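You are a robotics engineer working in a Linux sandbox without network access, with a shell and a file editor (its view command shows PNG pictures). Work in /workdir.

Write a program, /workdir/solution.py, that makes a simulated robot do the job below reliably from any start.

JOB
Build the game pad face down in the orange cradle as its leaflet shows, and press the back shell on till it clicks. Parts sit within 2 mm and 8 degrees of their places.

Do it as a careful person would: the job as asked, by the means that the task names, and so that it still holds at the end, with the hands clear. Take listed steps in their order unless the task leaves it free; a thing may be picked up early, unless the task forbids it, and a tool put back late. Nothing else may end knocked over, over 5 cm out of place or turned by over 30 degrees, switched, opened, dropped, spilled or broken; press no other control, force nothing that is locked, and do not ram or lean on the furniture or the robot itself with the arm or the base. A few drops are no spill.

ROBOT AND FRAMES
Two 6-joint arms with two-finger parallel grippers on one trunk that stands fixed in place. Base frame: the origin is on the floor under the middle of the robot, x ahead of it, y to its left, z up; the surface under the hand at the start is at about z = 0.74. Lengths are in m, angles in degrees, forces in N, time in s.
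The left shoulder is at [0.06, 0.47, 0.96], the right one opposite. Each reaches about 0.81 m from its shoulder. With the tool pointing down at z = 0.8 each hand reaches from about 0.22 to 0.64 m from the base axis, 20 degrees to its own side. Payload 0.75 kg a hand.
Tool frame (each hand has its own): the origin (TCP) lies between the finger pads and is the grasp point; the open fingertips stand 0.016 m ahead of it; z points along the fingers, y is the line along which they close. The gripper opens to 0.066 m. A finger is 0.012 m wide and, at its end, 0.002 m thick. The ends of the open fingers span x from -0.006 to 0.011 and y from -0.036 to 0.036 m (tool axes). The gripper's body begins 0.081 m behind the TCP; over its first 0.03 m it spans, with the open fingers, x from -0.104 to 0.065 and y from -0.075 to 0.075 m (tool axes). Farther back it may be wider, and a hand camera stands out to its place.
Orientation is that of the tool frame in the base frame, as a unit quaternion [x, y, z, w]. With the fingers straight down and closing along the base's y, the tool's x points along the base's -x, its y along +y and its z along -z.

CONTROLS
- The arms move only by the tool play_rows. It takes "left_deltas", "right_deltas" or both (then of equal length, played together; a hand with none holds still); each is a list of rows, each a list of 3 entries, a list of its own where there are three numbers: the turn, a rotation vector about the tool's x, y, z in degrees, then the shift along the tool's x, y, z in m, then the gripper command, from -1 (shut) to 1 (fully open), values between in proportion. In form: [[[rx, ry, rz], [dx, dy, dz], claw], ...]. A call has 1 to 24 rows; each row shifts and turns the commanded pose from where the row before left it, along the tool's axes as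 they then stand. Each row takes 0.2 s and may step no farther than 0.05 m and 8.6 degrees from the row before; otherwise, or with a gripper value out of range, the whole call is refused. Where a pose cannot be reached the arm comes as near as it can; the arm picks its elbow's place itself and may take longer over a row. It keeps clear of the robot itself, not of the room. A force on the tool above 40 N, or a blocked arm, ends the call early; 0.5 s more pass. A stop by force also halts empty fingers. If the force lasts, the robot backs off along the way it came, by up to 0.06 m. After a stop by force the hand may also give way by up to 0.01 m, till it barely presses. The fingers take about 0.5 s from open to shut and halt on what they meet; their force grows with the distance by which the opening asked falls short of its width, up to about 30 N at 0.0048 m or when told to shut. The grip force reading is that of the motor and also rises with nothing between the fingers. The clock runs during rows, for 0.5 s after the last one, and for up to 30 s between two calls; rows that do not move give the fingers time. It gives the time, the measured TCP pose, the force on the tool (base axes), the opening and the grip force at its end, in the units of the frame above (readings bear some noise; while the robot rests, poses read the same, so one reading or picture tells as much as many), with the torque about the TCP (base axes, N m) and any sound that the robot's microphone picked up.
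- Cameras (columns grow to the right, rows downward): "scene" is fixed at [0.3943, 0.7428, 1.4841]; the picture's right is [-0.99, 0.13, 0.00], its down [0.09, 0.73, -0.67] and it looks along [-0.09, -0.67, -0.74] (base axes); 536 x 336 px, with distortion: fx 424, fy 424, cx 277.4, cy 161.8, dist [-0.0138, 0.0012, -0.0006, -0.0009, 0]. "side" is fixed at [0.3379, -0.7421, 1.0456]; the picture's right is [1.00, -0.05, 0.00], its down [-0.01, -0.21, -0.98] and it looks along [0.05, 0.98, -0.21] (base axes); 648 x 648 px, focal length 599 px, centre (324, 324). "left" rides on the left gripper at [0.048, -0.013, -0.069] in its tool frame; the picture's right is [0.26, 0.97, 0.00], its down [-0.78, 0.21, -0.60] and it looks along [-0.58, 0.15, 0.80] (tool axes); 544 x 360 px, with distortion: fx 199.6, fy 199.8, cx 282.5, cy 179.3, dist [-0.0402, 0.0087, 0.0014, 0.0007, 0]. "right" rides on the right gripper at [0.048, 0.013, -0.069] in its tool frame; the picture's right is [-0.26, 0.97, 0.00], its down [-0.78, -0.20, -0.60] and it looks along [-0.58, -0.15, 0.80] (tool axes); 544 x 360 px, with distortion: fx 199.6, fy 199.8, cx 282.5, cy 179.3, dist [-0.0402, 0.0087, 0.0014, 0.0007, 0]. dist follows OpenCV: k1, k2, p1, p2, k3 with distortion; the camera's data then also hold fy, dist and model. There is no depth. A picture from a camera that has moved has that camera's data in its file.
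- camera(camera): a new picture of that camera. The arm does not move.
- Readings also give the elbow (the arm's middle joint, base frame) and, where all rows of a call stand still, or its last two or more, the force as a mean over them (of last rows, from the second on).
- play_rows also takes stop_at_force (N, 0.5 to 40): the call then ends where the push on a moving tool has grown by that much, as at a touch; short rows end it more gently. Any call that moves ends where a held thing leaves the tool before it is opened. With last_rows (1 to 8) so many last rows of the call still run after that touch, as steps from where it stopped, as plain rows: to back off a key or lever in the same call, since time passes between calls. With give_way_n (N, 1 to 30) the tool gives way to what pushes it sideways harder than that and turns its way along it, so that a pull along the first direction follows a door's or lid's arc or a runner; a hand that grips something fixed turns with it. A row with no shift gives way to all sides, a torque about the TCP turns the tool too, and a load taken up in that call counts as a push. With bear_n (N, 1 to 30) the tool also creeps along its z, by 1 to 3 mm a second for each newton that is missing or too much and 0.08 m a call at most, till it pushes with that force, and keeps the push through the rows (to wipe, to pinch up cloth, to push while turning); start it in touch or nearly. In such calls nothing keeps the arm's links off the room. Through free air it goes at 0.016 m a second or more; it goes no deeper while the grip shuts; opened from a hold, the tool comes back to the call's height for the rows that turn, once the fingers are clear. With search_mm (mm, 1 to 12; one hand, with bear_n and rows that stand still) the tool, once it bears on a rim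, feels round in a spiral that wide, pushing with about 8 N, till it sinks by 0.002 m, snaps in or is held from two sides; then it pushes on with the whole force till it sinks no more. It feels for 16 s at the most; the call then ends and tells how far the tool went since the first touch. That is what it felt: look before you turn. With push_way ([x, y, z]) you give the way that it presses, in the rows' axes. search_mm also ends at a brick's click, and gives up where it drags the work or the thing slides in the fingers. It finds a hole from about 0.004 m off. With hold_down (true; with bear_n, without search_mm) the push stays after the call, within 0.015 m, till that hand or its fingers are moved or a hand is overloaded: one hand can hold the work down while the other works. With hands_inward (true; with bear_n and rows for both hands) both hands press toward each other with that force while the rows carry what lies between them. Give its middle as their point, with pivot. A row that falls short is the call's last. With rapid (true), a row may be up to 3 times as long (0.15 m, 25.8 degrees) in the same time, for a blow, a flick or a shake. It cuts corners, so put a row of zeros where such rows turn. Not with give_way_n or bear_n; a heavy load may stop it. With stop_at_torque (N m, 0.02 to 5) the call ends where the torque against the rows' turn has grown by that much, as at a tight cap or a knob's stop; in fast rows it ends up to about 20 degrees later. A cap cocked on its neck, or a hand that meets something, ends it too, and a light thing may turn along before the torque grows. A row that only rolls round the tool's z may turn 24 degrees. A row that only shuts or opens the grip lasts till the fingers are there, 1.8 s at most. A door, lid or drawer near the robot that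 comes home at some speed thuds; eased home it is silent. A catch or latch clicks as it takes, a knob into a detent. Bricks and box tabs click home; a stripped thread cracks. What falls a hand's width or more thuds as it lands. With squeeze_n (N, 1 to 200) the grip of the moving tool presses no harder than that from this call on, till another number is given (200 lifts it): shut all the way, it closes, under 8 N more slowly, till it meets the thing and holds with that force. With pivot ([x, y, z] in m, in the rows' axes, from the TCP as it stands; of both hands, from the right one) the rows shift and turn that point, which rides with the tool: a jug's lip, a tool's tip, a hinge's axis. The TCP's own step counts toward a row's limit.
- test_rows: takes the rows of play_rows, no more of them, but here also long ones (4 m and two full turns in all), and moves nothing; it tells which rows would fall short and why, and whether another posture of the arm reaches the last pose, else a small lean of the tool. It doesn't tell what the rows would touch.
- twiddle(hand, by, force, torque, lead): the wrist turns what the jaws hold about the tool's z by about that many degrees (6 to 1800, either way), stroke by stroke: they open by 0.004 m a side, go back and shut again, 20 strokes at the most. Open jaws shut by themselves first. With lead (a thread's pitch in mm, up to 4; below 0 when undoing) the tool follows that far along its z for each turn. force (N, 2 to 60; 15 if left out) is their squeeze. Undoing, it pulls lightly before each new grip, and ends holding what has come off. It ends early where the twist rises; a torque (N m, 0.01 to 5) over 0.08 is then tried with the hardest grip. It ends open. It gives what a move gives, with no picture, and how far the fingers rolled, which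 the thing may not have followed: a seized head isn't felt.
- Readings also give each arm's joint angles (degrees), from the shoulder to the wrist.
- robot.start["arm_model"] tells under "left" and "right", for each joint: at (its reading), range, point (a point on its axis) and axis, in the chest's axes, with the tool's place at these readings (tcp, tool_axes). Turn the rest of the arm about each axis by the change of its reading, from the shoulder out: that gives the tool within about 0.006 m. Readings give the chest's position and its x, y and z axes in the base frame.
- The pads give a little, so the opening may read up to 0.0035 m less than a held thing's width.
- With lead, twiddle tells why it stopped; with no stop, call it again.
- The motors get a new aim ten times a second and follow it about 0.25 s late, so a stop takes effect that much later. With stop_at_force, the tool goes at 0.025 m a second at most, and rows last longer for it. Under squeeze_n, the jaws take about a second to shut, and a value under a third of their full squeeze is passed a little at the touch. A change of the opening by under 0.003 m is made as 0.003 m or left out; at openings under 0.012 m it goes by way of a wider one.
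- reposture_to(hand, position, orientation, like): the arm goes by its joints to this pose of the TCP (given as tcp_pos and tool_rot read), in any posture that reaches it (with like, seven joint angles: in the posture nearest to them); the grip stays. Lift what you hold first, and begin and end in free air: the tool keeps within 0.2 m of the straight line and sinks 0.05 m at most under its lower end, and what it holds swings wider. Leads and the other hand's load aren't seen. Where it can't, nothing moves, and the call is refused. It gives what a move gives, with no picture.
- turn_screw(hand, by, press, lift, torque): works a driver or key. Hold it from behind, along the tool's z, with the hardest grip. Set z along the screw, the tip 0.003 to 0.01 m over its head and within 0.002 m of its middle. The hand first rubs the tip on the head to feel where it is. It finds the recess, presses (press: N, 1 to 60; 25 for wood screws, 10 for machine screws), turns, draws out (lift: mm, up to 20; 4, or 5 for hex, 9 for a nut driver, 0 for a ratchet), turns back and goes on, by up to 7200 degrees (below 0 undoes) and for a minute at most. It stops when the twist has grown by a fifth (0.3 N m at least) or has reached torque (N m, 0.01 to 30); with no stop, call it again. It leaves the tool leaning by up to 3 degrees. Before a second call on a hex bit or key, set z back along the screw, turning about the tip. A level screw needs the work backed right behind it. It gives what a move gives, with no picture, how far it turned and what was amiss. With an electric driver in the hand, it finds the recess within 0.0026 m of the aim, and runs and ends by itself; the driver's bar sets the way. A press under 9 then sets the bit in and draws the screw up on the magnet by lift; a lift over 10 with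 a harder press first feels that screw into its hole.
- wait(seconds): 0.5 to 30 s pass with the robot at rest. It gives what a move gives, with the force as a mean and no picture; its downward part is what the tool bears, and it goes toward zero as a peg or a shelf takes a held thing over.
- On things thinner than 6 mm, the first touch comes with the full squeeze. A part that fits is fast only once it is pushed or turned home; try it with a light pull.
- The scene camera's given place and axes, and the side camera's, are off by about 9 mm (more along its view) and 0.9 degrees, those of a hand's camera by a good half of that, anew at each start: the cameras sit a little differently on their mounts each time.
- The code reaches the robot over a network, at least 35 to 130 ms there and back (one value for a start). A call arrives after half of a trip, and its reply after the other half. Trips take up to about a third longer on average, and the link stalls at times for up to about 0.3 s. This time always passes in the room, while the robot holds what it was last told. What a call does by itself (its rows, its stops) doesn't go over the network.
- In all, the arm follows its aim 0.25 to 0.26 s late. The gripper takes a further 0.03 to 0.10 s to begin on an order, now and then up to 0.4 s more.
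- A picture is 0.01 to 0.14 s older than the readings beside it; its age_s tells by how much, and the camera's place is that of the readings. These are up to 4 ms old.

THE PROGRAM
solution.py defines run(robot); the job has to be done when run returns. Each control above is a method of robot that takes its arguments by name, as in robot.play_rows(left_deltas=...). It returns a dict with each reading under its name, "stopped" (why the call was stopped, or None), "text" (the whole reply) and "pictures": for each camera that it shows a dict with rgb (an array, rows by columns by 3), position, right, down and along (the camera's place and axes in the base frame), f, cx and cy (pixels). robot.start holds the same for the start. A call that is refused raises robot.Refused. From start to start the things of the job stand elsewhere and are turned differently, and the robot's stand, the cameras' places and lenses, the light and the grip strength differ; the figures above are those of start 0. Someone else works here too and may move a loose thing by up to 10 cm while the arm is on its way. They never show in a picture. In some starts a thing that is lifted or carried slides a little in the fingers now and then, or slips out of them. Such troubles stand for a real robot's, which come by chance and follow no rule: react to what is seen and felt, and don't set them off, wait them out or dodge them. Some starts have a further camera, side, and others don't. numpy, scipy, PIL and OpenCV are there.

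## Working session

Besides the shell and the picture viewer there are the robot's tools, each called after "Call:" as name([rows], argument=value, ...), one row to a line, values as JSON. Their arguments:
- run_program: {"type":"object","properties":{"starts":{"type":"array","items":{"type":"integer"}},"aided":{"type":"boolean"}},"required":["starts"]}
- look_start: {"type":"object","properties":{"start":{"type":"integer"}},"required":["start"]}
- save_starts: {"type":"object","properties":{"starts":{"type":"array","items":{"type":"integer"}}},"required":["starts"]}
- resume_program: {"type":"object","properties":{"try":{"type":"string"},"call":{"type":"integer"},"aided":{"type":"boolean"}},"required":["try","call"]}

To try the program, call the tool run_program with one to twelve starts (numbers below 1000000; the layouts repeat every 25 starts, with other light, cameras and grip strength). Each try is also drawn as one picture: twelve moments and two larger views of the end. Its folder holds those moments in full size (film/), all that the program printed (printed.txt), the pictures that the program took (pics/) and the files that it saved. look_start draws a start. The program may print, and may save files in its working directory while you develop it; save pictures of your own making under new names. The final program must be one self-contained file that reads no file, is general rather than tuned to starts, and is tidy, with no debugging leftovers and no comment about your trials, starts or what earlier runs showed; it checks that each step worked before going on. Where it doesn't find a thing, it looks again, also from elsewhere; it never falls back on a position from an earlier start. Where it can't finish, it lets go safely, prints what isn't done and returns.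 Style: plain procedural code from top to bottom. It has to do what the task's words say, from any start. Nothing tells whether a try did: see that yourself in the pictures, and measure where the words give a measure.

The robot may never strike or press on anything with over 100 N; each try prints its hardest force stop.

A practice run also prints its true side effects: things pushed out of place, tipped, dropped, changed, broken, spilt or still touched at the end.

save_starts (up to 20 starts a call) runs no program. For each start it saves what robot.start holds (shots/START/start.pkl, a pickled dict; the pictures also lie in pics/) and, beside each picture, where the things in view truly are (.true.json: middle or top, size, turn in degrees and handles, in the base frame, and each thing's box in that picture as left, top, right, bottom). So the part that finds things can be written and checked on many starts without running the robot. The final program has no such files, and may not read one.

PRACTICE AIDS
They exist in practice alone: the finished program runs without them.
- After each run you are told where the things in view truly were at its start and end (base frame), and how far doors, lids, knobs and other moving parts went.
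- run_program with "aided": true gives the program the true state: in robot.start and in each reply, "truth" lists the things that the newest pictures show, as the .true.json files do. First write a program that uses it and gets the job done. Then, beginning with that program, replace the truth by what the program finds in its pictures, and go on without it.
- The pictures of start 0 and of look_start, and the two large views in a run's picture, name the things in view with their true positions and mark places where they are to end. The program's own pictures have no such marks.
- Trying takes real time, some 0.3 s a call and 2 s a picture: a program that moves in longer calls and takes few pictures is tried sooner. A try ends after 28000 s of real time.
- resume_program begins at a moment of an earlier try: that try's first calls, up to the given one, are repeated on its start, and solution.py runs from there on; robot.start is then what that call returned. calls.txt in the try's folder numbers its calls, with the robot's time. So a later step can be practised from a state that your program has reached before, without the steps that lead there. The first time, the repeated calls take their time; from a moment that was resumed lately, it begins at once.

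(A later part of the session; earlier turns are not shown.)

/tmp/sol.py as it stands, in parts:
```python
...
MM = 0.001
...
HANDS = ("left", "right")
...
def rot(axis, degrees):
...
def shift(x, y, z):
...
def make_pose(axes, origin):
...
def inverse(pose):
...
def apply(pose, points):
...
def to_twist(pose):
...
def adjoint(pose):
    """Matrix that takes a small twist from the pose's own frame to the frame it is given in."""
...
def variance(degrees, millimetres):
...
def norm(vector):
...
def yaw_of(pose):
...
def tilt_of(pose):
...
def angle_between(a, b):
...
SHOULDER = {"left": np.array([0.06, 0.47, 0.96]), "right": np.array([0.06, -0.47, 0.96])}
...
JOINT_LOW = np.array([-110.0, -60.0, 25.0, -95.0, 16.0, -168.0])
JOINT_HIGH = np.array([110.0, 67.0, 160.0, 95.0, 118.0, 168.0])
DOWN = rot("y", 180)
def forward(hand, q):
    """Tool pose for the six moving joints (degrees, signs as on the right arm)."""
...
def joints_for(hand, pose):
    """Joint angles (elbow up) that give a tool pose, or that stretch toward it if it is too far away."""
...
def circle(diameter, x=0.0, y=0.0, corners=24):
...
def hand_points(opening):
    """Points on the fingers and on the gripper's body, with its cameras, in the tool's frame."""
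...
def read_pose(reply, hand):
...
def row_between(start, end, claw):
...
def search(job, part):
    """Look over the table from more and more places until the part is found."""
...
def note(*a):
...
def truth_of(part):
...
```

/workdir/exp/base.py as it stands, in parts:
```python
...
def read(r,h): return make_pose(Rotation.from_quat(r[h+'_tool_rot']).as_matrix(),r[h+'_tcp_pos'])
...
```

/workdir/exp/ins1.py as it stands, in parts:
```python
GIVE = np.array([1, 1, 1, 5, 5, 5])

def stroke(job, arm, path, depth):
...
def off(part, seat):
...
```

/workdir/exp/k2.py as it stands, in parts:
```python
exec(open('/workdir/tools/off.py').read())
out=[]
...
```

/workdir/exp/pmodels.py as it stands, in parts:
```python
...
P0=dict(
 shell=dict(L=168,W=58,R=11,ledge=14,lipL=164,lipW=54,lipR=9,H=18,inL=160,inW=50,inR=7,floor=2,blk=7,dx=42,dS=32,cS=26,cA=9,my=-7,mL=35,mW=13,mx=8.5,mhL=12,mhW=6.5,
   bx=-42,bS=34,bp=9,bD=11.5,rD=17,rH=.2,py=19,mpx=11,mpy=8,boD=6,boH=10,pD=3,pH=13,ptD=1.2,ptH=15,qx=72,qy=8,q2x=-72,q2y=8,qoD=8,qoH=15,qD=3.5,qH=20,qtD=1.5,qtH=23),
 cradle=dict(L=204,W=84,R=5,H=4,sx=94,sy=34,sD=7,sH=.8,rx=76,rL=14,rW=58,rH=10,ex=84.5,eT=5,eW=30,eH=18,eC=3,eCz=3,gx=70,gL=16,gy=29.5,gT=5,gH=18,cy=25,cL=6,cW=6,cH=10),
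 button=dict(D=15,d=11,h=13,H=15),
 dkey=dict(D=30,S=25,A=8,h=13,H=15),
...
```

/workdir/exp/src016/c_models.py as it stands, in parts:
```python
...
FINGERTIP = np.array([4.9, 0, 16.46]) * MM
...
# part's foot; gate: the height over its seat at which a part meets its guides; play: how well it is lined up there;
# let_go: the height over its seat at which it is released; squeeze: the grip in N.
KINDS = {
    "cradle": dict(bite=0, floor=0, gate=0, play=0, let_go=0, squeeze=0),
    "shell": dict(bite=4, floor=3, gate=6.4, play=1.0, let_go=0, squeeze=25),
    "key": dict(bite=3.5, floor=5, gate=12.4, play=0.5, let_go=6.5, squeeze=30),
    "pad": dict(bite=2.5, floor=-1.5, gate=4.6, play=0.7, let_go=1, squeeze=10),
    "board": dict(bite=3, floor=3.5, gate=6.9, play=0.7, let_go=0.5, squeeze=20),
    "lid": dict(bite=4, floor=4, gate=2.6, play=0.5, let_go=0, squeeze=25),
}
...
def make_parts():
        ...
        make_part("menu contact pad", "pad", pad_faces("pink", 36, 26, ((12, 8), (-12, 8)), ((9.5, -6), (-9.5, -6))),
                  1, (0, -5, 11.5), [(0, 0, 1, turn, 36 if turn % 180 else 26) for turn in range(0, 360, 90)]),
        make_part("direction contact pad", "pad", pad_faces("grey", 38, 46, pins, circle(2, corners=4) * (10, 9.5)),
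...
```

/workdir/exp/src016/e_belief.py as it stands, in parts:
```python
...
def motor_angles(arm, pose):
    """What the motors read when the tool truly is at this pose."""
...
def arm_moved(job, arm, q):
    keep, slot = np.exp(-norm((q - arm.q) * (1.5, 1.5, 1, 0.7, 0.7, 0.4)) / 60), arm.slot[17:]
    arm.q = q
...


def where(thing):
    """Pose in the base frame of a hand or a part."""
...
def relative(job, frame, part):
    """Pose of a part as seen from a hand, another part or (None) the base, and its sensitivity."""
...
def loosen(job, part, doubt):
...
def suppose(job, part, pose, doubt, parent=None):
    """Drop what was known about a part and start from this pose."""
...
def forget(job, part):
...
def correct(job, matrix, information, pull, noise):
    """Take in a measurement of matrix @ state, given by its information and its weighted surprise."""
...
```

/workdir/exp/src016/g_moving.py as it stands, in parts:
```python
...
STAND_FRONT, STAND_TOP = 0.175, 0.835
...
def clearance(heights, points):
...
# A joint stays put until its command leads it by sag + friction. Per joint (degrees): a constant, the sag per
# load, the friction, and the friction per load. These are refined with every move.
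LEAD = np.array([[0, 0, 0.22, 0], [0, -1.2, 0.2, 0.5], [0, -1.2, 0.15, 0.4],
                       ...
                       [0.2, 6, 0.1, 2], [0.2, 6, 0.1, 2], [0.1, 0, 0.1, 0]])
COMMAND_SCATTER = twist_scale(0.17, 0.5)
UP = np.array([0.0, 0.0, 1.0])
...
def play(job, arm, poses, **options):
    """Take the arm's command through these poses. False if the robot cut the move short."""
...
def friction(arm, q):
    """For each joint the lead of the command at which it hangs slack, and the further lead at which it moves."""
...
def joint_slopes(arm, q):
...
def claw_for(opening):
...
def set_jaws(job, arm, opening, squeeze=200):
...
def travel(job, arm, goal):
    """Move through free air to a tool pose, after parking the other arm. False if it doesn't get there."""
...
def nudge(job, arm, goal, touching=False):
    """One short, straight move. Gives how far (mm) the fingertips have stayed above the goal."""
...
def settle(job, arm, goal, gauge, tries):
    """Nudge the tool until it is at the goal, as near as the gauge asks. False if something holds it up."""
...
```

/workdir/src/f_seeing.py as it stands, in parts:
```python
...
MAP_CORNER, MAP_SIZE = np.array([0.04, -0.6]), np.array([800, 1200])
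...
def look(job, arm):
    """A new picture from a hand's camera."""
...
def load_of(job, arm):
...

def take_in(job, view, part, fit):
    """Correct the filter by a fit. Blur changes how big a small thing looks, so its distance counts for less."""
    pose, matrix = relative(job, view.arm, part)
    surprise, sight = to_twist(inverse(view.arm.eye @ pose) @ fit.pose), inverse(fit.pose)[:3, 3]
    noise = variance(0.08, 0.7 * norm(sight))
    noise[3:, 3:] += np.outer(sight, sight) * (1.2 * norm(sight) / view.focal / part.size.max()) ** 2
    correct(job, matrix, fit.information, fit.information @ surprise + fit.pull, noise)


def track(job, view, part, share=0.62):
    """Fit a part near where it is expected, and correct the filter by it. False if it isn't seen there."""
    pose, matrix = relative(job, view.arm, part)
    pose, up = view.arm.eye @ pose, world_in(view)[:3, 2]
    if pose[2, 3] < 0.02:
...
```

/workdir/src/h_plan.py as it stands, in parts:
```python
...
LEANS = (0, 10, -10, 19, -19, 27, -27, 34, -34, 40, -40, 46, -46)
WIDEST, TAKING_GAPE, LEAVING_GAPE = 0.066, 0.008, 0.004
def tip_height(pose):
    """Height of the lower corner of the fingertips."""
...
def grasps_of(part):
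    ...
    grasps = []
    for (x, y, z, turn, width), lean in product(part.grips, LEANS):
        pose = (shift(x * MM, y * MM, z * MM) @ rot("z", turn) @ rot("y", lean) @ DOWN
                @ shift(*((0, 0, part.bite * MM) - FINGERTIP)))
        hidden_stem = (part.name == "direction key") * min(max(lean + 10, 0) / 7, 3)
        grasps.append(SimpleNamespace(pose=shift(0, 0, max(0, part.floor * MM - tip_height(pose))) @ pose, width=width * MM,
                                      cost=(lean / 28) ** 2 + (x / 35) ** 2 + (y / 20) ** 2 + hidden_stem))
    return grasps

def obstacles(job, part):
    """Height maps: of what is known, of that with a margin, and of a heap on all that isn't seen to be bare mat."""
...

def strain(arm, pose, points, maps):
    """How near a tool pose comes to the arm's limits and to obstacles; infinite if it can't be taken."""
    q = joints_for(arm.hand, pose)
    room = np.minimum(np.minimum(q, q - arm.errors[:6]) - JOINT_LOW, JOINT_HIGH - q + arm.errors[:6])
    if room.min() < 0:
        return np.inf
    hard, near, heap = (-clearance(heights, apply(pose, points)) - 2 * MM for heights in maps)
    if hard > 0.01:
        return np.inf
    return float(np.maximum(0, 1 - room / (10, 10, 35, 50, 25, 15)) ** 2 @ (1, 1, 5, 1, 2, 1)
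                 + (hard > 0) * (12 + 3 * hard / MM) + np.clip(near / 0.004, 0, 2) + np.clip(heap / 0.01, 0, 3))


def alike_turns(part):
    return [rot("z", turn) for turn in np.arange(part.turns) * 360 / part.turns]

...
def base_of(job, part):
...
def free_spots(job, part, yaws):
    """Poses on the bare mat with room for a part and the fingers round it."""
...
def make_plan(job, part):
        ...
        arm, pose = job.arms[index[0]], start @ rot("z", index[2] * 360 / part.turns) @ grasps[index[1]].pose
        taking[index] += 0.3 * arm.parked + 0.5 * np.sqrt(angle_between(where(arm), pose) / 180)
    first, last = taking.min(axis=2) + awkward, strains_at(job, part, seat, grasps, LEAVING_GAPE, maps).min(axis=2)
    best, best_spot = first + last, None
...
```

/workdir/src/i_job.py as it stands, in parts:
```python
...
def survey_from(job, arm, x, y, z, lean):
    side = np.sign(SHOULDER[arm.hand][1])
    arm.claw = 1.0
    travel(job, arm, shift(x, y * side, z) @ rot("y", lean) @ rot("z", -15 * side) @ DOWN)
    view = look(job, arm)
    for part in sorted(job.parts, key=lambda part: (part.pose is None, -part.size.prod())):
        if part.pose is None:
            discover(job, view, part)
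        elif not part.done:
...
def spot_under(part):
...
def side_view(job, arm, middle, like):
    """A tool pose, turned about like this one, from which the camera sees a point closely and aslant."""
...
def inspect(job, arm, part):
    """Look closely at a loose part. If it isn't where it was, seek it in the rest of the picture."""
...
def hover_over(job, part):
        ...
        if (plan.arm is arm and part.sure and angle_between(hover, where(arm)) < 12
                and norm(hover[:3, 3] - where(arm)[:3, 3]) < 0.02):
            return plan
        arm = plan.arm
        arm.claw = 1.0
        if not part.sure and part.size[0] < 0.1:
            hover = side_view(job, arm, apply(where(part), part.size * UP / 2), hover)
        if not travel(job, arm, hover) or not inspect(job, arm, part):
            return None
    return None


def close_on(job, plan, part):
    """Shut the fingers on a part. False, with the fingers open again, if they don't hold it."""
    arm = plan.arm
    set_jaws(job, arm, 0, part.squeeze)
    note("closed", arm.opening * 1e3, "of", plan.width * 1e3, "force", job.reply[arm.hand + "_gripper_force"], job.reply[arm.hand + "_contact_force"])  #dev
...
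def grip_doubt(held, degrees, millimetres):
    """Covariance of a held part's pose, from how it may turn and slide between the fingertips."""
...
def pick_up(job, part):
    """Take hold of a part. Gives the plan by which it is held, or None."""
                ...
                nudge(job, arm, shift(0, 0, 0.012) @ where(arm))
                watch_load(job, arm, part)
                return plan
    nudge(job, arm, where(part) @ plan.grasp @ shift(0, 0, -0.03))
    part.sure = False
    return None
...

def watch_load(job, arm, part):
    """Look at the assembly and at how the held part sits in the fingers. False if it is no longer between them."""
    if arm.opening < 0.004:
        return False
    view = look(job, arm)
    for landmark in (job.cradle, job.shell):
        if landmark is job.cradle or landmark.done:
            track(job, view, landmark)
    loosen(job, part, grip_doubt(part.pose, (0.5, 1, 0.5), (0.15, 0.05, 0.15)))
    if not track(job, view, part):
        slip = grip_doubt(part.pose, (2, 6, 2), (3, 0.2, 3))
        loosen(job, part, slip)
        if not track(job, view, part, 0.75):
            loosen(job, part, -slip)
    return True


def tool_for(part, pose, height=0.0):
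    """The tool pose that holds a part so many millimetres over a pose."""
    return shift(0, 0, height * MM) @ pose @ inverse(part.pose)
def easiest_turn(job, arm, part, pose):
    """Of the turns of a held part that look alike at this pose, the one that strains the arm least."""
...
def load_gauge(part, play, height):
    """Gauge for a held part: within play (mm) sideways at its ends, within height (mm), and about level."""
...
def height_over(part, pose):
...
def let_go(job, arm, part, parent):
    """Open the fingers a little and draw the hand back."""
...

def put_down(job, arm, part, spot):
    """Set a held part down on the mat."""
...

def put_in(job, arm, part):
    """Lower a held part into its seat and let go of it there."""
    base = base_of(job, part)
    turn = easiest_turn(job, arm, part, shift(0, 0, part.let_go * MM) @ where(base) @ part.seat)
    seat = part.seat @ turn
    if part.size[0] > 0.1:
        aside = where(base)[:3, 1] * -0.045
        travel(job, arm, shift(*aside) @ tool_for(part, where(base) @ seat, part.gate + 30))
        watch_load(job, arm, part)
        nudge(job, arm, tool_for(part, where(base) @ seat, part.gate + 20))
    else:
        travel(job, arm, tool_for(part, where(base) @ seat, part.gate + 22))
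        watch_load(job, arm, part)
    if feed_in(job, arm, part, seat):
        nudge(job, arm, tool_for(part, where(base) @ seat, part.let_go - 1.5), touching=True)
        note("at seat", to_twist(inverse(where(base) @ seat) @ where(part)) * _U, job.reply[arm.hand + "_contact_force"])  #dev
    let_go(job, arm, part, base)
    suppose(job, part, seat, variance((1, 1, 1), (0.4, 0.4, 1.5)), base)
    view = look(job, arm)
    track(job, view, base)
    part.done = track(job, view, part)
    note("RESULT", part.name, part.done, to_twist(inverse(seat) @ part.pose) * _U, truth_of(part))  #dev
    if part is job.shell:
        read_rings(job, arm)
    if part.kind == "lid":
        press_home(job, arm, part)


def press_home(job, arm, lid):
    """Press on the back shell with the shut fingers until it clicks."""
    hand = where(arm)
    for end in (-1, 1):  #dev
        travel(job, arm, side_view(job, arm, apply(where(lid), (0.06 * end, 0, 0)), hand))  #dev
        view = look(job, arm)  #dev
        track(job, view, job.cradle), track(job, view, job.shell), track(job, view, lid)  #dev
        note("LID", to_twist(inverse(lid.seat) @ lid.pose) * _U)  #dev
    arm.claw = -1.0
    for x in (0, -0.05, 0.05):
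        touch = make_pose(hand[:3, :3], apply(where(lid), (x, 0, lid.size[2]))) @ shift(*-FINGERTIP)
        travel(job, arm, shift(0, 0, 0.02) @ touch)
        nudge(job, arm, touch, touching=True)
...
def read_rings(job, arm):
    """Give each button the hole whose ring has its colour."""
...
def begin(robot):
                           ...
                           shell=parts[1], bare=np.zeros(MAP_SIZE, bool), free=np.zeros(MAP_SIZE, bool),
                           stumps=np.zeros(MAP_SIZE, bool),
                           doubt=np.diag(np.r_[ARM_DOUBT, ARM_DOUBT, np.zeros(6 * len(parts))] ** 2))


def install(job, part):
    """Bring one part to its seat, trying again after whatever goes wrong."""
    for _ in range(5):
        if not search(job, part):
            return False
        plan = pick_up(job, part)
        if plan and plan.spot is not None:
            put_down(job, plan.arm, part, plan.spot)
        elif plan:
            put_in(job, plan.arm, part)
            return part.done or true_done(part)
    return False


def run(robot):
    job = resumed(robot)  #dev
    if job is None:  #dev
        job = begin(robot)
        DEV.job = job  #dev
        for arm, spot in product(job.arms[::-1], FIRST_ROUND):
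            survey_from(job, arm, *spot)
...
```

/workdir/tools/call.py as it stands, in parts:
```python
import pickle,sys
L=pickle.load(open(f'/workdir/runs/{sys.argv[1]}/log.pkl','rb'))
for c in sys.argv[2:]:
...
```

View /workdir/v/a.png

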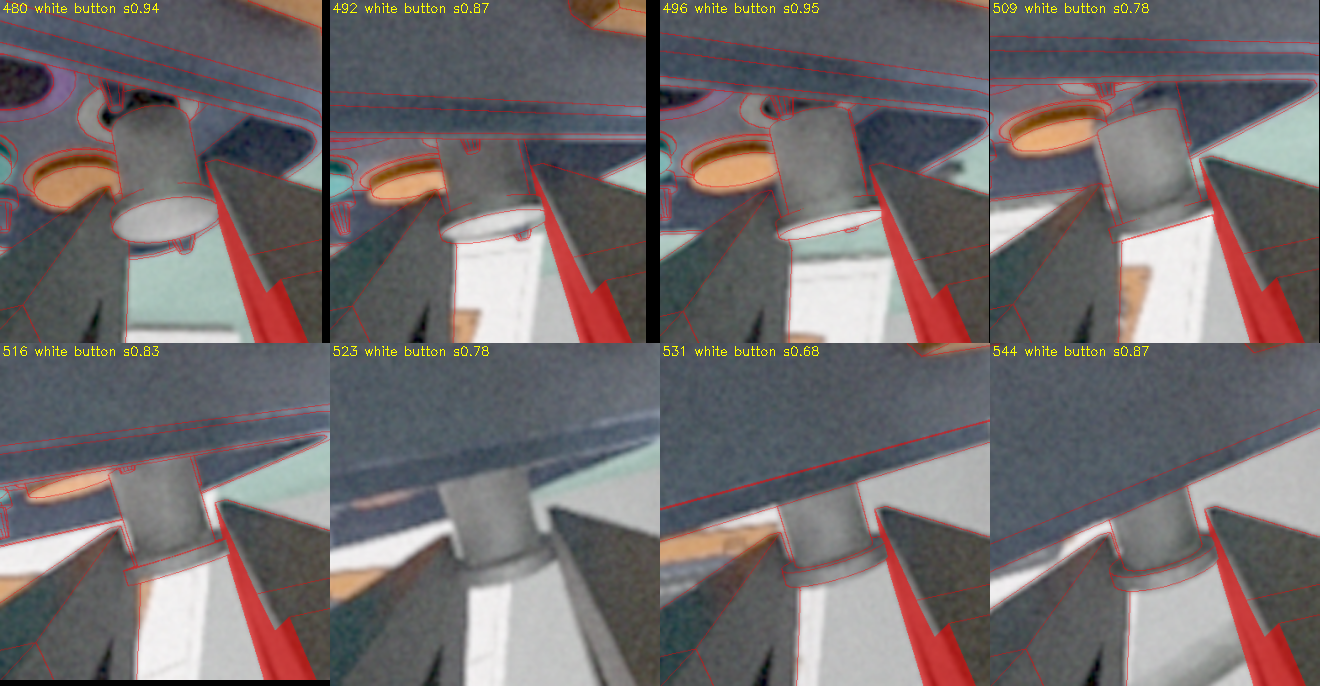

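View /workdir/v/b.png

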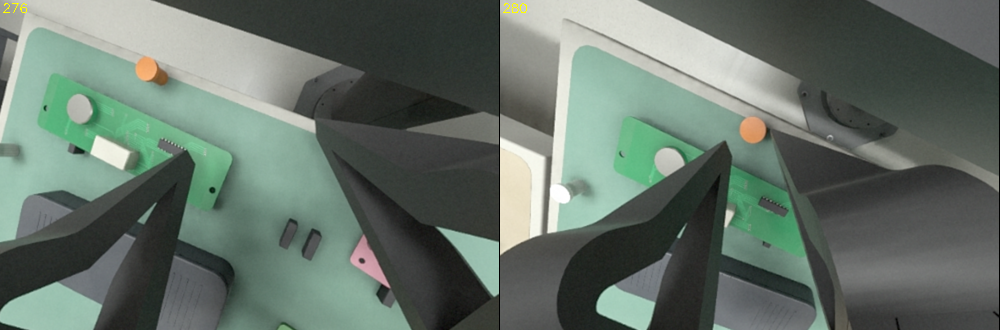

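```bash
cd /workdir && export OMP_NUM_THREADS=1 OPENBLAS_NUM_THREADS=1; grep -A400 "===== menu contact" runs/016_start4/notes.txt | grep -vE "nudge|track|recog|PRESS|plan.*spot None q" | tr -s ' ' | sed 's/\[ /[/g; s/ \]/]/g' | cut -c1-130 | head -64
cat > exp/probe.py <<'E'
def run(robot):
    import re
    rng=np.random.default_rng(0);out=[]
    for i in range(700):
        hand=HANDS[i%2];s=np.sign(SHOULDER[hand][1]);P0=read_pose(robot.start,hand)
        while True:
            a=rng.uniform(0,360)
            P=shift(.36,s*rng.uniform(-.03,.42),rng.uniform(.755,.87))@rot('z',a)@rot('y',rng.uniform(0,35))@rot('z',rng.uniform(0,360))@DOWN
            q=joints_for(hand,P)
            if (q>JOINT_LOW+8).all() and (q<JOINT_HIGH-8).all(): break
        Q=shift(-.22,0,0)@P
        try: t=robot.test_rows(**{hand+'_deltas':[row_between(P0,P,1.0),row_between(P,Q,1.0)]})['text']
        except robot.Refused as e: t='REF '+str(e)
        out.append((hand,P,Q,t))
    _pickle.dump(out,open('probe.pkl','wb'))
E
python tools/build.py exp/probe.py
```

```text
[268] ===== menu contact pad t 360.60
[277] tips over table 0.25 part 0.40 0.26
[278] closed 33.70 of 36.00 force 7.80 [-3.3, -4.4, 2.9]
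[284] at gate [0.01 0.24 -0.02 -0.49 -0.14 7.06] TRUE [508, -64, 771] y-90 t0
[286] peck [0.24 0.11 0.07 -0.37 1.23 2.96] [-3.3, -4.4, 5.0]
[289] at gate [-0.09 0.01 -0.06 -0.03 -0.55 7.62] TRUE [507, -65, 772] y-90 t8
[290] peck [0.25 0.45 0.13 -1.97 0.44 3.77] [0.5, -0.4, 1.9]
[294] at gate [0.34 0.54 0.12 -1.41 0.84 9.97] TRUE [509, -63, 775] y-90 t8
[296] peck [0.34 0.43 0.1 -1.81 1.07 3.45] [-3.2, -3.4, 2.7]
[299] at gate [0.02 -0.03 0.02 -0.06 -0.11 8.28] TRUE [508, -64, 773] y-90 t8
[301] peck [0.36 0.28 0.31 -1.87 0.99 3.43] [-2.7, -1.6, 5.4]
[305] at gate [0.22 0.17 -0.23 -0.19 0.49 8.38] TRUE [507, -65, 775] y-90 t3
[307] peck [0.34 0.25 0.23 -1.73 1.26 2.39] [4.0, 4.1, 5.1]
[310] at gate [0.01 -0.09 0.09 1.11 1.15 10.03] TRUE [507, -66, 777] y-90 t0
[312] peck [0.23 -0.07 -0.02 0.36 0.96 1.32] [-6.1, -4.4, 3.3]
[313] at seat [0.23 -0.07 -0.02 0.46 0.86 1.32] [0.1, 0.8, 0.2]
[317] RESULT menu contact pad True [0.51 0.08 -1.11 -0.19 -0.04 0.97] TRUE [508, -65, 765] y-91 t1
[317] ===== direction contact pad t 420.40
[317] plan direction contact pad left (0, 0, 1, 90, 38) lean 0 cost 4.01 spot [0.4 0.05] q [-45. 42. 88. -10. 57. -56.]
[320] plan direction contact pad left (0, 0, 1, 90, 38) lean 0 cost 3.70 spot [0.4 0.05] q [-45. 41. 89. -11. 56. -55.]
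[322] plan direction contact pad left (0, 0, 1, 90, 38) lean 0 cost 3.41 spot [0.4 0.02] q [-45. 41. 89. -11. 56. -55.]
[326] tips over table 2.47 part 5.34 10.27
[327] closed 36.30 of 38.00 force 8.70 [-3.5, 2.7, 0.9]
[330] put down at 3.81
[340] tips over table 0.21 part 0.09 0.01
[341] closed 36.30 of 38.00 force 9.40 [-0.5, -1.9, 1.5]
[348] at gate [0.26 0.22 0.01 -0.63 -0.05 5.65] TRUE [513, -111, 772] y-90 t2
[349] peck [-0.09 -0.13 0.04 -0.4 -0.05 1.97] [2.0, 0.7, 0.6]
[350] at seat [0.13 0.1 0.02 -0.47 0.01 0.57] [-4.4, -3.7, 1.1]
[354] RESULT direction contact pad True [0.15 -0.03 0.33 -0.13 -0.09 1.17] TRUE [513, -111, 765] y-90 t0
[354] ===== button contact pad t 485.30
[366] closed 36.30 of 38.00 force 9.10 [2.4, 1.7, 2.7]
[372] at gate [0.11 -0.05 0.16 0.71 0.02 7.86] TRUE [513, -19, 773] y-90 t3
[373] peck [-0. 0.29 0.11 -0.65 0.18 1.94] [-1.9, -3.0, 3.1]
[374] at seat [0.12 0.16 0.01 -0.35 0.4 0.91] [-1.6, -2.7, 0.6]
[378] RESULT button contact pad True [-0.11 0.02 -0.13 0.19 0.31 1.03] TRUE [512, -20, 765] y-90 t0
[378] ===== circuit board t 514.80
[386] closed 27.10 of 27.80 force 18.90 [-0.8, -0.9, 0.6]
[393] at gate [-0.1 -0.09 -0.21 -0.09 -0.6 10.65] TRUE [512, -66, 783] y-90 t0
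[394] peck [-0.1 0. -0.08 -0.42 -0.58 4.05] [-1.1, -2.9, 2.7]
[395] at seat [-0.21 -0.24 -0.01 -0.32 -0.09 0.25] [-5.1, -6.3, 3.3]
[399] RESULT circuit board True [0.67 -0.09 -0.07 0.26 -0.34 0.07] TRUE [512, -66, 772] y-90 t0
[399] ===== back shell t 546.60
[405] closed 57.10 of 58.00 force 23.10 [-3.1, -1.6, 1.6]
[413] at gate [-0.01 0.06 0.18 0.38 -0.08 5.43] TRUE [512, -65, 779] y-90 t0
[415] peck [0.01 0.06 0.02 -0.52 -0.74 0.62] [-4.7, -2.8, 4.0]
[416] at seat [-0.09 -0.17 0.16 0.54 -0.96 0.66] [4.5, 2.1, 4.0]
[420] RESULT back shell True [0.34 0.07 0.04 0.14 -0.27 0.31] TRUE [513, -64, 775] y-90 t0
[422] LID [-0.35 -1.39 179.93 -0.66 0.92 0.94]
[424] LID [-0.44 -1.14 179.91 -0.72 0.89 0.62]
[429] TEXT play_rows heard: snap
[446] STOP None
[450] real 622.11 cpu 83.43
1670 lines
```

Call:
run_program(starts=[6], aided=true)

```text
start 6: the program ran to its end; ended at 80 s after 700 calls; force stops 0; side effects: none; picture: runs/018_start6/film.png
truly, at the start (base frame, m): front shell middle [0.535, 0.232, 0.752], turned 21.0 degrees; direction key middle [0.468, 0.078, 0.747], turned -91.0 degrees; pad button middle [0.383, -0.275, 0.747], turned 61.0 degrees; pad button middle [0.54, -0.142, 0.747], turned 48.0 degrees; pad button middle [0.578, -0.097, 0.747], turned 46.0 degrees; pad button middle [0.225, -0.093, 0.747], turned 88.0 degrees; menu key middle [0.224, 0.028, 0.747], turned -74.0 degrees; menu key middle [0.537, -0.003, 0.747], turned -136.0 degrees; direction contact pad middle [0.369, 0.004, 0.742], turned -74.0 degrees; button contact pad middle [0.297, 0.027, 0.748], turned -95.0 degrees; menu contact pad middle [0.254, -0.037, 0.747], turned -100.0 degrees; pad circuit board middle [0.274, -0.167, 0.753], turned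 -89.0 degrees; back shell middle [0.362, -0.127, 0.748], turned -76.0 degrees; clock oscillator middle [0.415, -0.375, 0.751], turned -90.0 degrees; program chip middle [0.47, -0.375, 0.749], turned -90.0 degrees; relay middle [0.415, -0.44, 0.758], turned -90.0 degrees
truly, at the end (base frame, m): front shell middle [0.535, 0.232, 0.752], turned 21.0 degrees; direction key middle [0.468, 0.078, 0.747], turned -91.0 degrees; pad button middle [0.383, -0.275, 0.747], turned 61.0 degrees; pad button middle [0.54, -0.142, 0.747], turned 48.0 degrees; pad button middle [0.578, -0.097, 0.747], turned 46.0 degrees; pad button middle [0.225, -0.093, 0.747], turned 88.0 degrees; menu key middle [0.224, 0.028, 0.747], turned -74.0 degrees; menu key middle [0.537, -0.003, 0.747], turned -136.0 degrees; direction contact pad middle [0.369, 0.004, 0.742], turned -74.0 degrees; button contact pad middle [0.297, 0.027, 0.748], turned -95.0 degrees; menu contact pad middle [0.254, -0.037, 0.747], turned -100.0 degrees; pad circuit board middle [0.274, -0.167, 0.753], turned -89.0 degrees; back shell middle [0.362, -0.127, 0.748], turned -76.0 degrees; clock oscillator middle [0.415, -0.375, 0.751], turned -90.0 degrees; program chip middle [0.47, -0.375, 0.749], turned -90.0 degrees; relay middle [0.415, -0.44, 0.758], turned -90.0 degrees
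```

```bash
cd /workdir && export OMP_NUM_THREADS=1 OPENBLAS_NUM_THREADS=1; cat > exp/p2.py <<'E'
exec(open('/workdir/tools/off.py').read())
import re,collections
D=pickle.load(open('runs/018_start6/probe.pkl','rb'))
C=collections.Counter(re.sub(r'-?[\d.]+','#',' | '.join(l for l in d[3].split('\n') if not l.startswith('time'))).replace('left','H').replace('right','H')[:330] for d in D)
for k,n in C.most_common(6): print(n,k)
print(D[0][3][:500])
E
python exp/p2.py
```

```text
533 H hand would fall short: row # (row #: the arm would meet the robot's body; short by # m and # degrees; no clear posture reaches the last pose from here)
90 every row is in reach
38 H hand would fall short: row #, # (row #: joint # at its end (# is at the shoulder); short by # m and # degrees; no clear posture reaches the last pose from here)
23 H hand would fall short: row # (row #: the arm would meet the robot's body; short by # m and # degrees; no clear posture reaches the last pose from here; it does with the tool turned by [#, #, #] degrees about the base axes)
9 H hand would fall short: row #, # (row #: joint # at its end (# is at the shoulder); short by # m and # degrees; another posture of the arm reaches the last pose)
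2 H hand would fall short: row # (row #: the arm would meet the robot's body; short by # m and # degrees; another posture of the arm reaches the last pose)
left hand would fall short: row 1, 2 (row 1: joint 6 at its end (1 is at the shoulder); short by 0.06 m and 38.0 degrees; no clear posture reaches the last pose from here)
```

```bash
cd /workdir && export OMP_NUM_THREADS=1 OPENBLAS_NUM_THREADS=1; cat > exp/p2.py <<'E'
exec(open('/workdir/tools/off.py').read())
import re
from scipy.optimize import least_squares
D=pickle.load(open('runs/018_start6/probe.pkl','rb'));B=[];OK=[]
for h,P,Q,t in D:
    m=re.search(r"row 2: the arm would meet the robot's body; short by ([\d.]+) m",t)
    if m: B.append((h,shift(float(m[1]),0,0)@Q))
    elif 'every' in t: OK.append(Q[:3,3])
print('ok |y|',np.sort(np.abs(np.array(OK)[:,1]))[[0,5,20,-1]]*1e3,'blocked max y',max(abs(p[1,3]) for h,p in B))
H=hand_points(.066)
def dist(pts,c=(.175,.835,.30)):
    d=np.c_[pts[:,0]-c[0],pts[:,2]-c[1],np.abs(pts[:,1])-c[2]];return np.linalg.norm(np.maximum(d,0),axis=1)+np.minimum(d.max(1),0)
R=np.array([(dist(apply(p,H)).min(),*H[dist(apply(p,H)).argmin()],*p[:3,3],apply(p,H)[dist(apply(p,H)).argmin(),2],yaw_of(p)) for h,p in B])*([1e3]*8+[1])
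im=np.full((330,1320,3),255,'u1')
for k,(c,lo,hi) in enumerate(((5,-450,450),(7,730,950),(8,-180,180))):
    for r in R: cv2.circle(im,(int(k*440+(r[c]-lo)/(hi-lo)*430),int(200-r[0]*3)),2,(255,0,0) if r[3]>-60 else (0,0,255) if r[1]<-60 else (0,160,0) if r[1]>45 else (0,0,0),-1)
for y in range(20,330,30): cv2.line(im,(0,y),(1320,y),(200,200,200) if y!=200 else (0,0,0))
cv2.imwrite('v/a.png',im);pickle.dump(B,open('/tmp/B.pkl','wb'))
E
python exp/p2.py
```

```text
ok |y| [  2.98  10.77  52.22 380.45] blocked max y 0.4187444711051449
```

View /workdir/v/a.png

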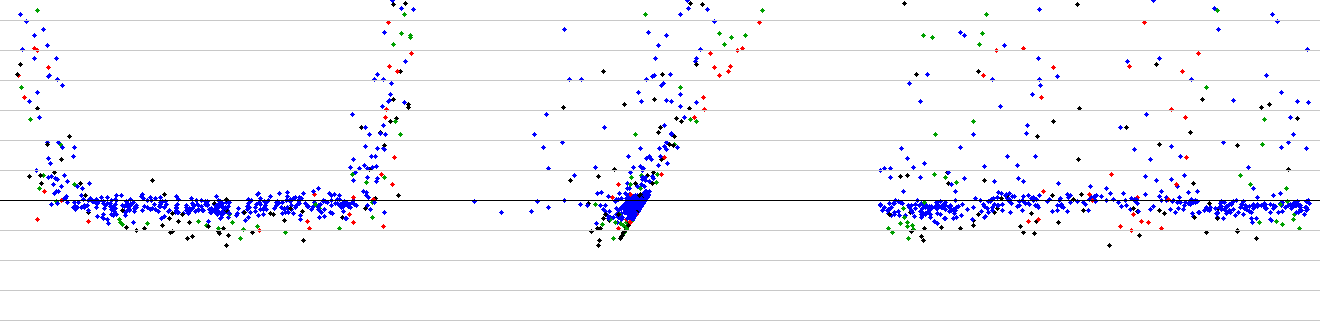

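```bash
cd /workdir && export OMP_NUM_THREADS=1 OPENBLAS_NUM_THREADS=1; cat > exp/p3.py <<'E'
exec(open('/workdir/tools/off.py').read())
B=pickle.load(open('/tmp/B.pkl','rb'))
def dist(pts,c=(.175,.835)):
    d=np.c_[pts[:,0]-c[0],pts[:,2]-c[1]];return np.linalg.norm(np.maximum(d,0),axis=1)+np.minimum(d.max(1),0)
H=hand_points(.066)
R=np.array([(dist(apply(p,H)).min(),*H[dist(apply(p,H)).argmin()],*p[:3,3],*apply(p,H)[dist(apply(p,H)).argmin()]) for h,p in B])*1e3
print(np.percentile(R[:,0],[1,10,50,90,95,99]));print(R[R[:,0]>6][:12].round())
for d,c in (('017_start6',113),('017_start7',279),('017_start7',281)):
    r=pickle.load(open(f'runs/{d}/log.pkl','rb'))['calls'][c-1][2];p=read_pose(r,'right')
    for o in (.023,.066):
        H=hand_points(o);k=dist(apply(p,H));print(d,c,o,k.min()*1e3,H[k.argmin()]*1e3,apply(p,H)[k.argmin()]*1e3)
import json
m=[]
for s in range(30):
    T={}
    for f in glob.glob(f'shots/{s}/pics/*.true.json')+glob.glob(f'shots/{s}/*.true.json'):
        j=json.load(open(f));j=j if isinstance(j,list) else j['things']
        for t in j: T[t['name'],tuple(t['centre'])]=t
    m+=[(k[1][0],k[1][1],k[0][:6],s) for k in T if k[1][0]<.245 and ('key' in k[0] or 'pad' in k[0] or 'shell' in k[0])]
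print(sorted(m))
E
python exp/p3.py
```

```text
[-11.93  -6.27  -2.03   1.29   3.3   11.87]
[[  12.    0.   33.   16.  176.  364.  863.  155.  390.  847.]
 [   9.  -13.  -51.  -20.  223.  365.  831.  182.  402.  841.]
 [   6.   35.   78.  -73.  286. -130.  774.  181. -165.  797.]
 [  11. -106.  -25.  -92.  255.  375.  764.  173.  458.  846.]
 [  10.  -10.   47.  -11.  230.  314.  834.  182.  306.  842.]
 [  24.   17.   51.  -20.  242.  408.  850.  190.  430.  854.]
 [  11. -106.   25.  -92.  293. -358.  803.  178. -430.  846.]
 [  18.   10.   33.   16.  205.  410.  862.  178.  435.  853.]
 [  15. -106.   25.  -92.  270. -358.  800.  179. -456.  849.]
 [   6.   10.   33.   16.  205.  403.  858.  171.  405.  841.]
 [   9.  -13.  -51.  -20.  223.  411.  827.  184.  450.  837.]
 [  17.    0.  -33.   16.  188.  398.  852.  171.  431.  852.]]
017_start6 113 0.023 20.080043297652942 [-13.04  29.09 -20.  ] [192.85  38.38 844.2 ]
017_start6 113 0.066 1.3481195455369581 [ -9.78  46.6  -10.88] [175.66  32.01 836.17]
017_start7 279 0.023 11.158141316206043 [ 28.   37.8 -40. ] [ 186.16 -246.44  834.29]
017_start7 279 0.066 -0.22463938978500853 [ 28.   59.3 -40. ] [ 173.91 -228.78  834.78]
017_start7 281 0.023 2.103938185693072 [ 30.   42.5 -51. ] [ 177.1  -246.15  820.94]
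017_start7 281 0.066 -10.005132348453378 [ 30.  64. -51.] [ 164.99 -228.4   821.41]
[(0.209, -0.279, 'pad bu', 7), (0.223, -0.057, 'menu k', 14), (0.224, 0.028, 'menu k', 6), (0.225, -0.093, 'pad bu', 6), (0.225, 0.027, 'direct', 8), (0.227, -0.08, 'pad bu', 26), (0.227, -0.079, 'pad bu', 1), (0.228, -0.323, 'pad bu', 22), (0.232, 0.035, 'menu c', 12), (0.243, 0.044, 'pad bu', 0), (0.243, 0.044, 'pad bu', 25)]
```

```bash
cd /workdir && export OMP_NUM_THREADS=1 OPENBLAS_NUM_THREADS=1
cat > /tmp/e.py <<'E'
exec(open('/workdir/tools/ed.py').read())
put('src/f_seeing.py','take_in','''
def take_in(job, view, part, fit):
    """Correct the filter by a fit. Blur distorts a small thing, so its distance and its turn count for less."""
    pose, matrix = relative(job, view.arm, part)
    surprise, middle = to_twist(inverse(view.arm.eye @ pose) @ fit.pose), shift(0, 0, part.size[2] / 2)
    sight = inverse(fit.pose @ middle)[:3, 3]
    pixels = part.size.max() * view.focal / norm(sight)
    blur = 1.2 / pixels + (13 / pixels) ** 2
    noise = variance(0.05 + 35 * blur, 0.7 * norm(sight))
    noise[3:, 3:] += np.outer(sight, sight) * blur ** 2
    correct(job, matrix, fit.information, fit.information @ surprise + fit.pull,
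            adjoint(middle) @ noise @ adjoint(middle).T)
''')
sub('src/e_belief.py',"np.exp(-norm((q - arm.q) * (1.5, 1.5, 1, 0.7, 0.7, 0.4)) / 60)","np.exp(-(0.6 + norm((q - arm.q) * (1.5, 1.5, 1, 0.7, 0.7, 0.4))) / 60)")
put('src/h_plan.py','strain','''
def strain(arm, pose, points, maps):
    """How near a tool pose comes to the arm's limits and to obstacles; infinite if it can't be taken."""
    q = joints_for(arm.hand, pose)
    room = np.minimum(np.minimum(q, q - arm.errors[:6]) - JOINT_LOW, JOINT_HIGH - q + arm.errors[:6])
    if room.min() < 0:
        return np.inf
    points = apply(pose, points)
    hard, near, heap = (-clearance(heights, points) - 2 * MM for heights in maps)
    stand = np.hypot(*np.maximum(points[:, ::2] - (STAND_FRONT, STAND_TOP), 0).T).min()
    if hard > 0.01 or stand < 0.004:
        return np.inf
    return float(np.maximum(0, 1 - room / (10, 10, 35, 50, 25, 15)) ** 2 @ (1, 1, 5, 1, 2, 1) + max(0, 5 - stand / 0.003)
                 + (hard > 0) * (12 + 3 * hard / MM) + np.clip(near / 0.004, 0, 2) + np.clip(heap / 0.01, 0, 3))
''')
sub('src/h_plan.py','''        taking[index] += 0.3 * arm.parked + 0.5 * np.sqrt(angle_between(where(arm), pose) / 180)
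''','''        taking[index] += (0.3 * arm.parked + 0.5 * np.sqrt(angle_between(where(arm), pose) / 180)
                          + 3 * sum(likeness(pose, failed) for failed in job.failed))
''','''def alike_turns(part):''','''def likeness(a, b):
    """1 for equal tool poses, falling toward 0 as they differ."""
    return np.exp(-(angle_between(a, b) / 30) ** 2 - (norm(a[:3, 3] - b[:3, 3]) / 0.015) ** 2)


def alike_turns(part):''','''    for (x, y, z, turn, width), lean in product(part.grips, LEANS):
''','''    for (x, y, z, turn, width), lean in product(part.grips, LEANS):
        off_centre = (x / 35) ** 2 + ((y - part.grips[0][1]) / 12) ** 2 * (turn % 180 == 90)
''','(lean / 28) ** 2 + (x / 35) ** 2 + (y / 20) ** 2 + hidden_stem','(lean / 28) ** 2 + off_centre + hidden_stem')
sub('src/c_models.py','''1, (0, -5, 11.5), [(0, 0, 1, turn, 36 if turn % 180 else 26) for turn in range(0, 360, 90)]),''',
'''1, (0, -5, 11.5), [(0, y, 1, turn, 36) for y in (6.5, 3, 0, -4) for turn in (90, 270)]
                  + [(x, 0, 1, turn, 26) for x in (0, -7, 7) for turn in (0, 180)]),''',
'''# let_go: the height over its seat at which it is released; squeeze: the grip in N.''','''# inside: the height below which it surely is in them; let_go: that at which it is released; squeeze: the grip in N.''',
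'gate=0, play=0, let_go','gate=0, play=0, inside=0, let_go','play=1.0, let_go','play=1.0, inside=3.5, let_go','play=0.5, let_go=6.5','play=0.5, inside=9.6, let_go=7','play=0.7, let_go=1,','play=0.7, inside=2.8, let_go=1.5,','play=0.7, let_go=0.5','play=0.7, inside=3.5, let_go=1','play=0.5, let_go=0,','play=0.5, inside=1.7, let_go=0.8,','inside=3.5, let_go=0,','inside=3.5, let_go=0.8,')
open('/workdir/src/g_moving.py','a').write('''
def rub(job, arm, goal):
    """Slide toward a tool pose while pressing down lightly and swinging from side to side."""
    fall = -(where(arm)[:3, :3] @ joint_slopes(arm, arm.q)[3:])[2]
    press, (slack, band) = GIVE * fall * 2.5 * MM / (GIVE * fall @ fall), friction(arm, arm.q)
    path = np.linspace(arm.q, motor_angles(arm, goal), 9)
    path[1::2, 0] += np.degrees(1.7 * MM / norm(goal[:2, 3] - SHOULDER[arm.hand][:2])) * np.array([1, -1, 1, -1])
    ways, commands = np.sign(press), []
    for q, step in zip(path[1:], np.diff(path, axis=0)):
        ways = np.clip(ways + step / 0.01, -1, 1)
        commands.append(forward(arm.hand, q + slack + press + band * ways))
    play(job, arm, commands)
''')
sub('src/g_moving.py','COMMAND_SCATTER =','GIVE = np.array([1, 1, 1, 5, 5, 5])\nCOMMAND_SCATTER =','These are refined with every move.','These are refined with every move. GIVE: how soft each one is.')
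J='src/i_job.py'
sub(J,'''        arm.claw = 1.0
        if not part.sure and part.size[0] < 0.1:
            hover = side_view(job, arm, apply(where(part), part.size * UP / 2), hover)
        if not travel(job, arm, hover) or not inspect(job, arm, part):
            return None
''','''        if not part.sure and part.size[0] < 0.1:
            arm.claw = 1.0
            travel(job, arm, side_view(job, arm, apply(where(part), part.size * UP / 2), hover))
        else:
            if abs(arm.claw - claw_for(plan.width + TAKING_GAPE)) > 0.01:
                set_jaws(job, arm, plan.width + TAKING_GAPE)
            if not travel(job, arm, hover):
                job.failed.append(where(part) @ plan.grasp)
        if not inspect(job, arm, part):
            return None
''','''                and norm(hover[:3, 3] - where(arm)[:3, 3]) < 0.02):''','''                and norm(hover[:3, 3] - where(arm)[:3, 3]) < 0.02 and arm.claw == claw_for(plan.width + TAKING_GAPE)):''',
"if abs(arm.claw - claw_for(plan.width + TAKING_GAPE)) > 0.01:","if arm.claw != claw_for(plan.width + TAKING_GAPE):",
'''    arm = plan.arm
    arm.claw = claw_for(plan.width + TAKING_GAPE)
    back =''','''    arm = plan.arm
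    back =''','''                watch_load(job, arm, part)
                return plan
    nudge(job, arm, where(part) @ plan.grasp @ shift(0, 0, -0.03))
''','''                return plan if watch_load(job, arm, part) else None
    job.failed += [where(part) @ plan.grasp @ turn for turn in (np.eye(4), shift(*2 * FINGERTIP[:2], 0) @ rot("z", 180))]
    nudge(job, arm, where(part) @ plan.grasp @ shift(0, 0, -0.03))
''',"stumps=np.zeros(MAP_SIZE, bool),\n","stumps=np.zeros(MAP_SIZE, bool), failed=[],\n")
put(J,'watch_load','''
def watch_load(job, arm, part):
    """Look at the assembly and at how the held part sits in the fingers. False if it has slipped out of them."""
    if arm.opening < 0.004:
        note("LOST", part.name, truth_of(part))  #dev
        forget(job, part)
        set_jaws(job, arm, WIDEST)
        return False
    view = look(job, arm)
    track(job, view, base_of(job, part))
    loosen(job, part, grip_doubt(part.pose, (0.5, 1, 0.5), (0.15, 0.05, 0.15)))
    if not track(job, view, part):
        slip = grip_doubt(part.pose, (2, 6, 2), (2, 0.2, 2))
        loosen(job, part, slip)
        note("SLIPPED?", truth_of(part))  #dev
        if not track(job, view, part, 0.75):
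            loosen(job, part, -0.7 * slip)
    return True
''')
put(J,'feed_in','''
def lower(job, arm, part, aim):
    """Lower a held part step by step. True when it is low enough to be let go, False if something holds it up."""
    height = min(height_over(part, aim), part.gate + 0.5)
    while True:
        nudge(job, arm, tool_for(part, aim, max(height - 3, part.let_go - 2)), touching=True)
        before, height = height, height_over(part, aim)
        note("   lower", to_twist(inverse(aim) @ where(part)) * _U, job.reply[arm.hand + "_contact_force"])  #dev
        if height < part.let_go + 0.5 or height > before - 1:
            return height < part.let_go + 0.5


def feel_gate(job, part, seat):
    """The held part has come to rest on its guides: that tells its height better than the pictures do."""
    pose, matrix = relative(job, base_of(job, part), part)
    matrix, miss = pose[2:3, :3] @ matrix[3:], seat[2, 3] + (part.gate - 0.2) * MM - pose[2, 3]
    if miss ** 2 < 9 * (matrix @ job.doubt @ matrix.T).item() + MM ** 2:
        information = np.eye(1) / (0.5 * MM) ** 2
        correct(job, matrix, information, information[0] * miss, 0)


def feed_in(job, arm, part, seat):
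    """Line a held part up, lower it, and feel for its guides where it rests on them. True once it is in them."""
    base = base_of(job, part)
    settle(job, arm, tool_for(part, where(base) @ seat, part.gate + 3), load_gauge(part, 1.5 * part.play, 2), 3)
    note("at gate", to_twist(inverse(where(base) @ seat) @ where(part)) * _U, truth_of(part))  #dev
    if lower(job, arm, part, where(base) @ seat):
        return True
    if part.kind == "key":
        feel_gate(job, part, seat)
    aim, outward = where(base) @ seat, rot("z", arm.q[0])[:3, 0] * MM
    level = height_over(part, aim)
    for offset in (-0.7, -1.8, -0.5, 0.7, 1.9):
        rub(job, arm, tool_for(part, shift(*offset * outward) @ aim, level))
        note("   rub", to_twist(inverse(aim) @ where(part)) * _U, job.reply[arm.hand + "_contact_force"])  #dev
        if height_over(part, aim) < level - 0.8:
            if lower(job, arm, part, aim):
                return True
            level = height_over(part, aim)
    return level < part.inside
''')
put(J,'put_down','''
def put_down(job, arm, part, spot=None):
    """Set a held part down on the mat: at this spot, or else at the nearest free one that the hand can reach."""
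    spots = sorted(free_spots(job, part, [yaw_of(where(part))]), key=lambda free: norm((free - where(part))[:2, 3]))
    for spot in ([] if spot is None else [spot]) + spots[:200:10] + [spot_under(part)]:
        turn = easiest_turn(job, arm, part, spot)
        if turn is not None:
            spot = spot @ turn
            break
    travel(job, arm, tool_for(part, spot, 12))
    if watch_load(job, arm, part):
        nudge(job, arm, tool_for(part, spot, -1), touching=True)
        note("put down at", height_over(part, spot))  #dev
        let_go(job, arm, part, None)
        part.sure = False
''')
put(J,'put_in','''
def put_in(job, arm, part):
    """Bring a held part into its seat and let go of it there. Gives that seat, or None if the part won't go in."""
    base = base_of(job, part)
    turn = easiest_turn(job, arm, part, shift(0, 0, part.let_go * MM) @ where(base) @ part.seat)
    if turn is None:
        return None
    seat = part.seat @ turn
    if part.size[0] > 0.1:
        travel(job, arm, shift(*where(base)[:3, 1] * -0.045) @ tool_for(part, where(base) @ seat, part.gate + 30))
        if not watch_load(job, arm, part):
            return None
        nudge(job, arm, tool_for(part, where(base) @ seat, part.gate + 20))
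    elif not (travel(job, arm, tool_for(part, where(base) @ seat, part.gate + 22)) and watch_load(job, arm, part)):
        return None
    for twist in (0, 1, -1, 0, 2, -2):
        twisted = seat @ rot("z", twist * np.degrees(2.4 * part.play * MM / max(part.size[0], 0.03)))
        nudge(job, arm, tool_for(part, where(base) @ twisted, part.gate + 7))
        if not watch_load(job, arm, part):
            return None
        entered = feed_in(job, arm, part, twisted)
        if base is job.shell:
            loosen(job, base, variance((0, 0, 0.3), (0.5, 0.5, 0)))
        if entered:
            let_go(job, arm, part, base)
            return seat
        nudge(job, arm, shift(0, 0, 0.005) @ where(arm), touching=True)
        loosen(job, part, grip_doubt(part.pose, (0.5, 3, 0.5), (0.3, 0.05, 0.3)))
    return None


def check_seat(job, arm, part, seat):
    """Look from the side at a part that was let go at its seat. It is done if it is seen lying in it."""
    base, hand = base_of(job, part), where(arm)
    for turn in (0, -60 * np.sign(arm.q[5])):
        travel(job, arm, side_view(job, arm, apply(where(base) @ seat, part.size * UP), hand @ rot("z", turn)))
        view = look(job, arm)
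        for height in (0, part.gate / 2, part.gate):
            suppose(job, part, shift(0, 0, height * MM) @ seat, variance((2, 2, 2), (0.5, 0.5, 1.5)), base)
            if height == 0:
                track(job, view, base)
            part.sure = track(job, view, part)
            if part.sure:
                miss = to_twist(inverse(seat) @ part.pose)
                part.done = norm(miss[3:]) < 0.0016 and norm(miss[:2] * part.size[1::-1]) < 0.003
                note("RESULT", part.name, part.done, miss * _U, truth_of(part))  #dev
                break
        if part.done:
            return True
    if not part.sure:
        note("RESULT", part.name, "unseen", truth_of(part))  #dev
        forget(job, part)
    return False
''')
put(J,'press_home','''
def touch_top(job, arm, part, x=0.0):
    """Set the shut fingers down on a part that lies in the assembly."""
    maps, points, top = obstacles(job, part), hand_points(0), apply(where(part), (x, 0, part.size[2]))
    poses = [make_pose((rot("z", arm.q[0]) @ rot("y", -lean) @ rot("z", turn) @ DOWN)[:3, :3], top) @ shift(*-FINGERTIP)
             for lean in range(0, 40, 5) for turn in (0, 90, -90)]
    pose = min(poses, key=lambda pose: strain(arm, pose, points, maps) + (tilt_of(DOWN @ pose) / 25) ** 2)
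    arm.claw = -1.0
    travel(job, arm, shift(0, 0, 0.025) @ pose)
    track(job, look(job, arm), part if part.kind == "lid" else job.shell)
    pose = shift(*apply(where(part), (x, 0, part.size[2])) - top) @ pose
    nudge(job, arm, shift(0, 0, pose[2, 3] + FINGERTIP @ pose[2, :3] - tip_height(pose)) @ pose, touching=True)


def press_home(job, arm, lid):
    """Press on the back shell, harder and harder, until it clicks."""
    for x in (0, -0.04, 0.04):
        touch_top(job, arm, lid, x)
        for force in (12, 18, 24, 30, 30):
            play(job, arm, [arm.command] * 8, bear_n=force, push_way=(-where(arm)[2, :3]).tolist())
            arm.in_step = False
            note("PRESS", x, force, job.reply[arm.hand + "_contact_force"], apply(inverse(where(lid)) @ where(arm), FINGERTIP) * 1e3)  #dev
            if "snap" in job.reply["text"] or "click" in job.reply["text"]:
                return True
    return False
''')
put(J,'install','''
def install(job, part):
    """Bring one part to its seat, trying again after whatever goes wrong."""
    for _ in range(10):
        if not search(job, part):
            return False
        plan = pick_up(job, part)
        if plan is None:
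            continue
        arm, seat = plan.arm, put_in(job, plan.arm, part) if plan.spot is None else None
        if load_of(job, arm):
            put_down(job, arm, part, plan.spot)
        elif seat is not None and check_seat(job, arm, part, seat):
            if part is job.shell:
                read_rings(job, arm)
            if part.kind != "lid" or press_home(job, arm, part):
                return True
            part.done = False
    return False
''')
E
python /tmp/e.py; python tools/build.py
```

```text
1751 lines
```

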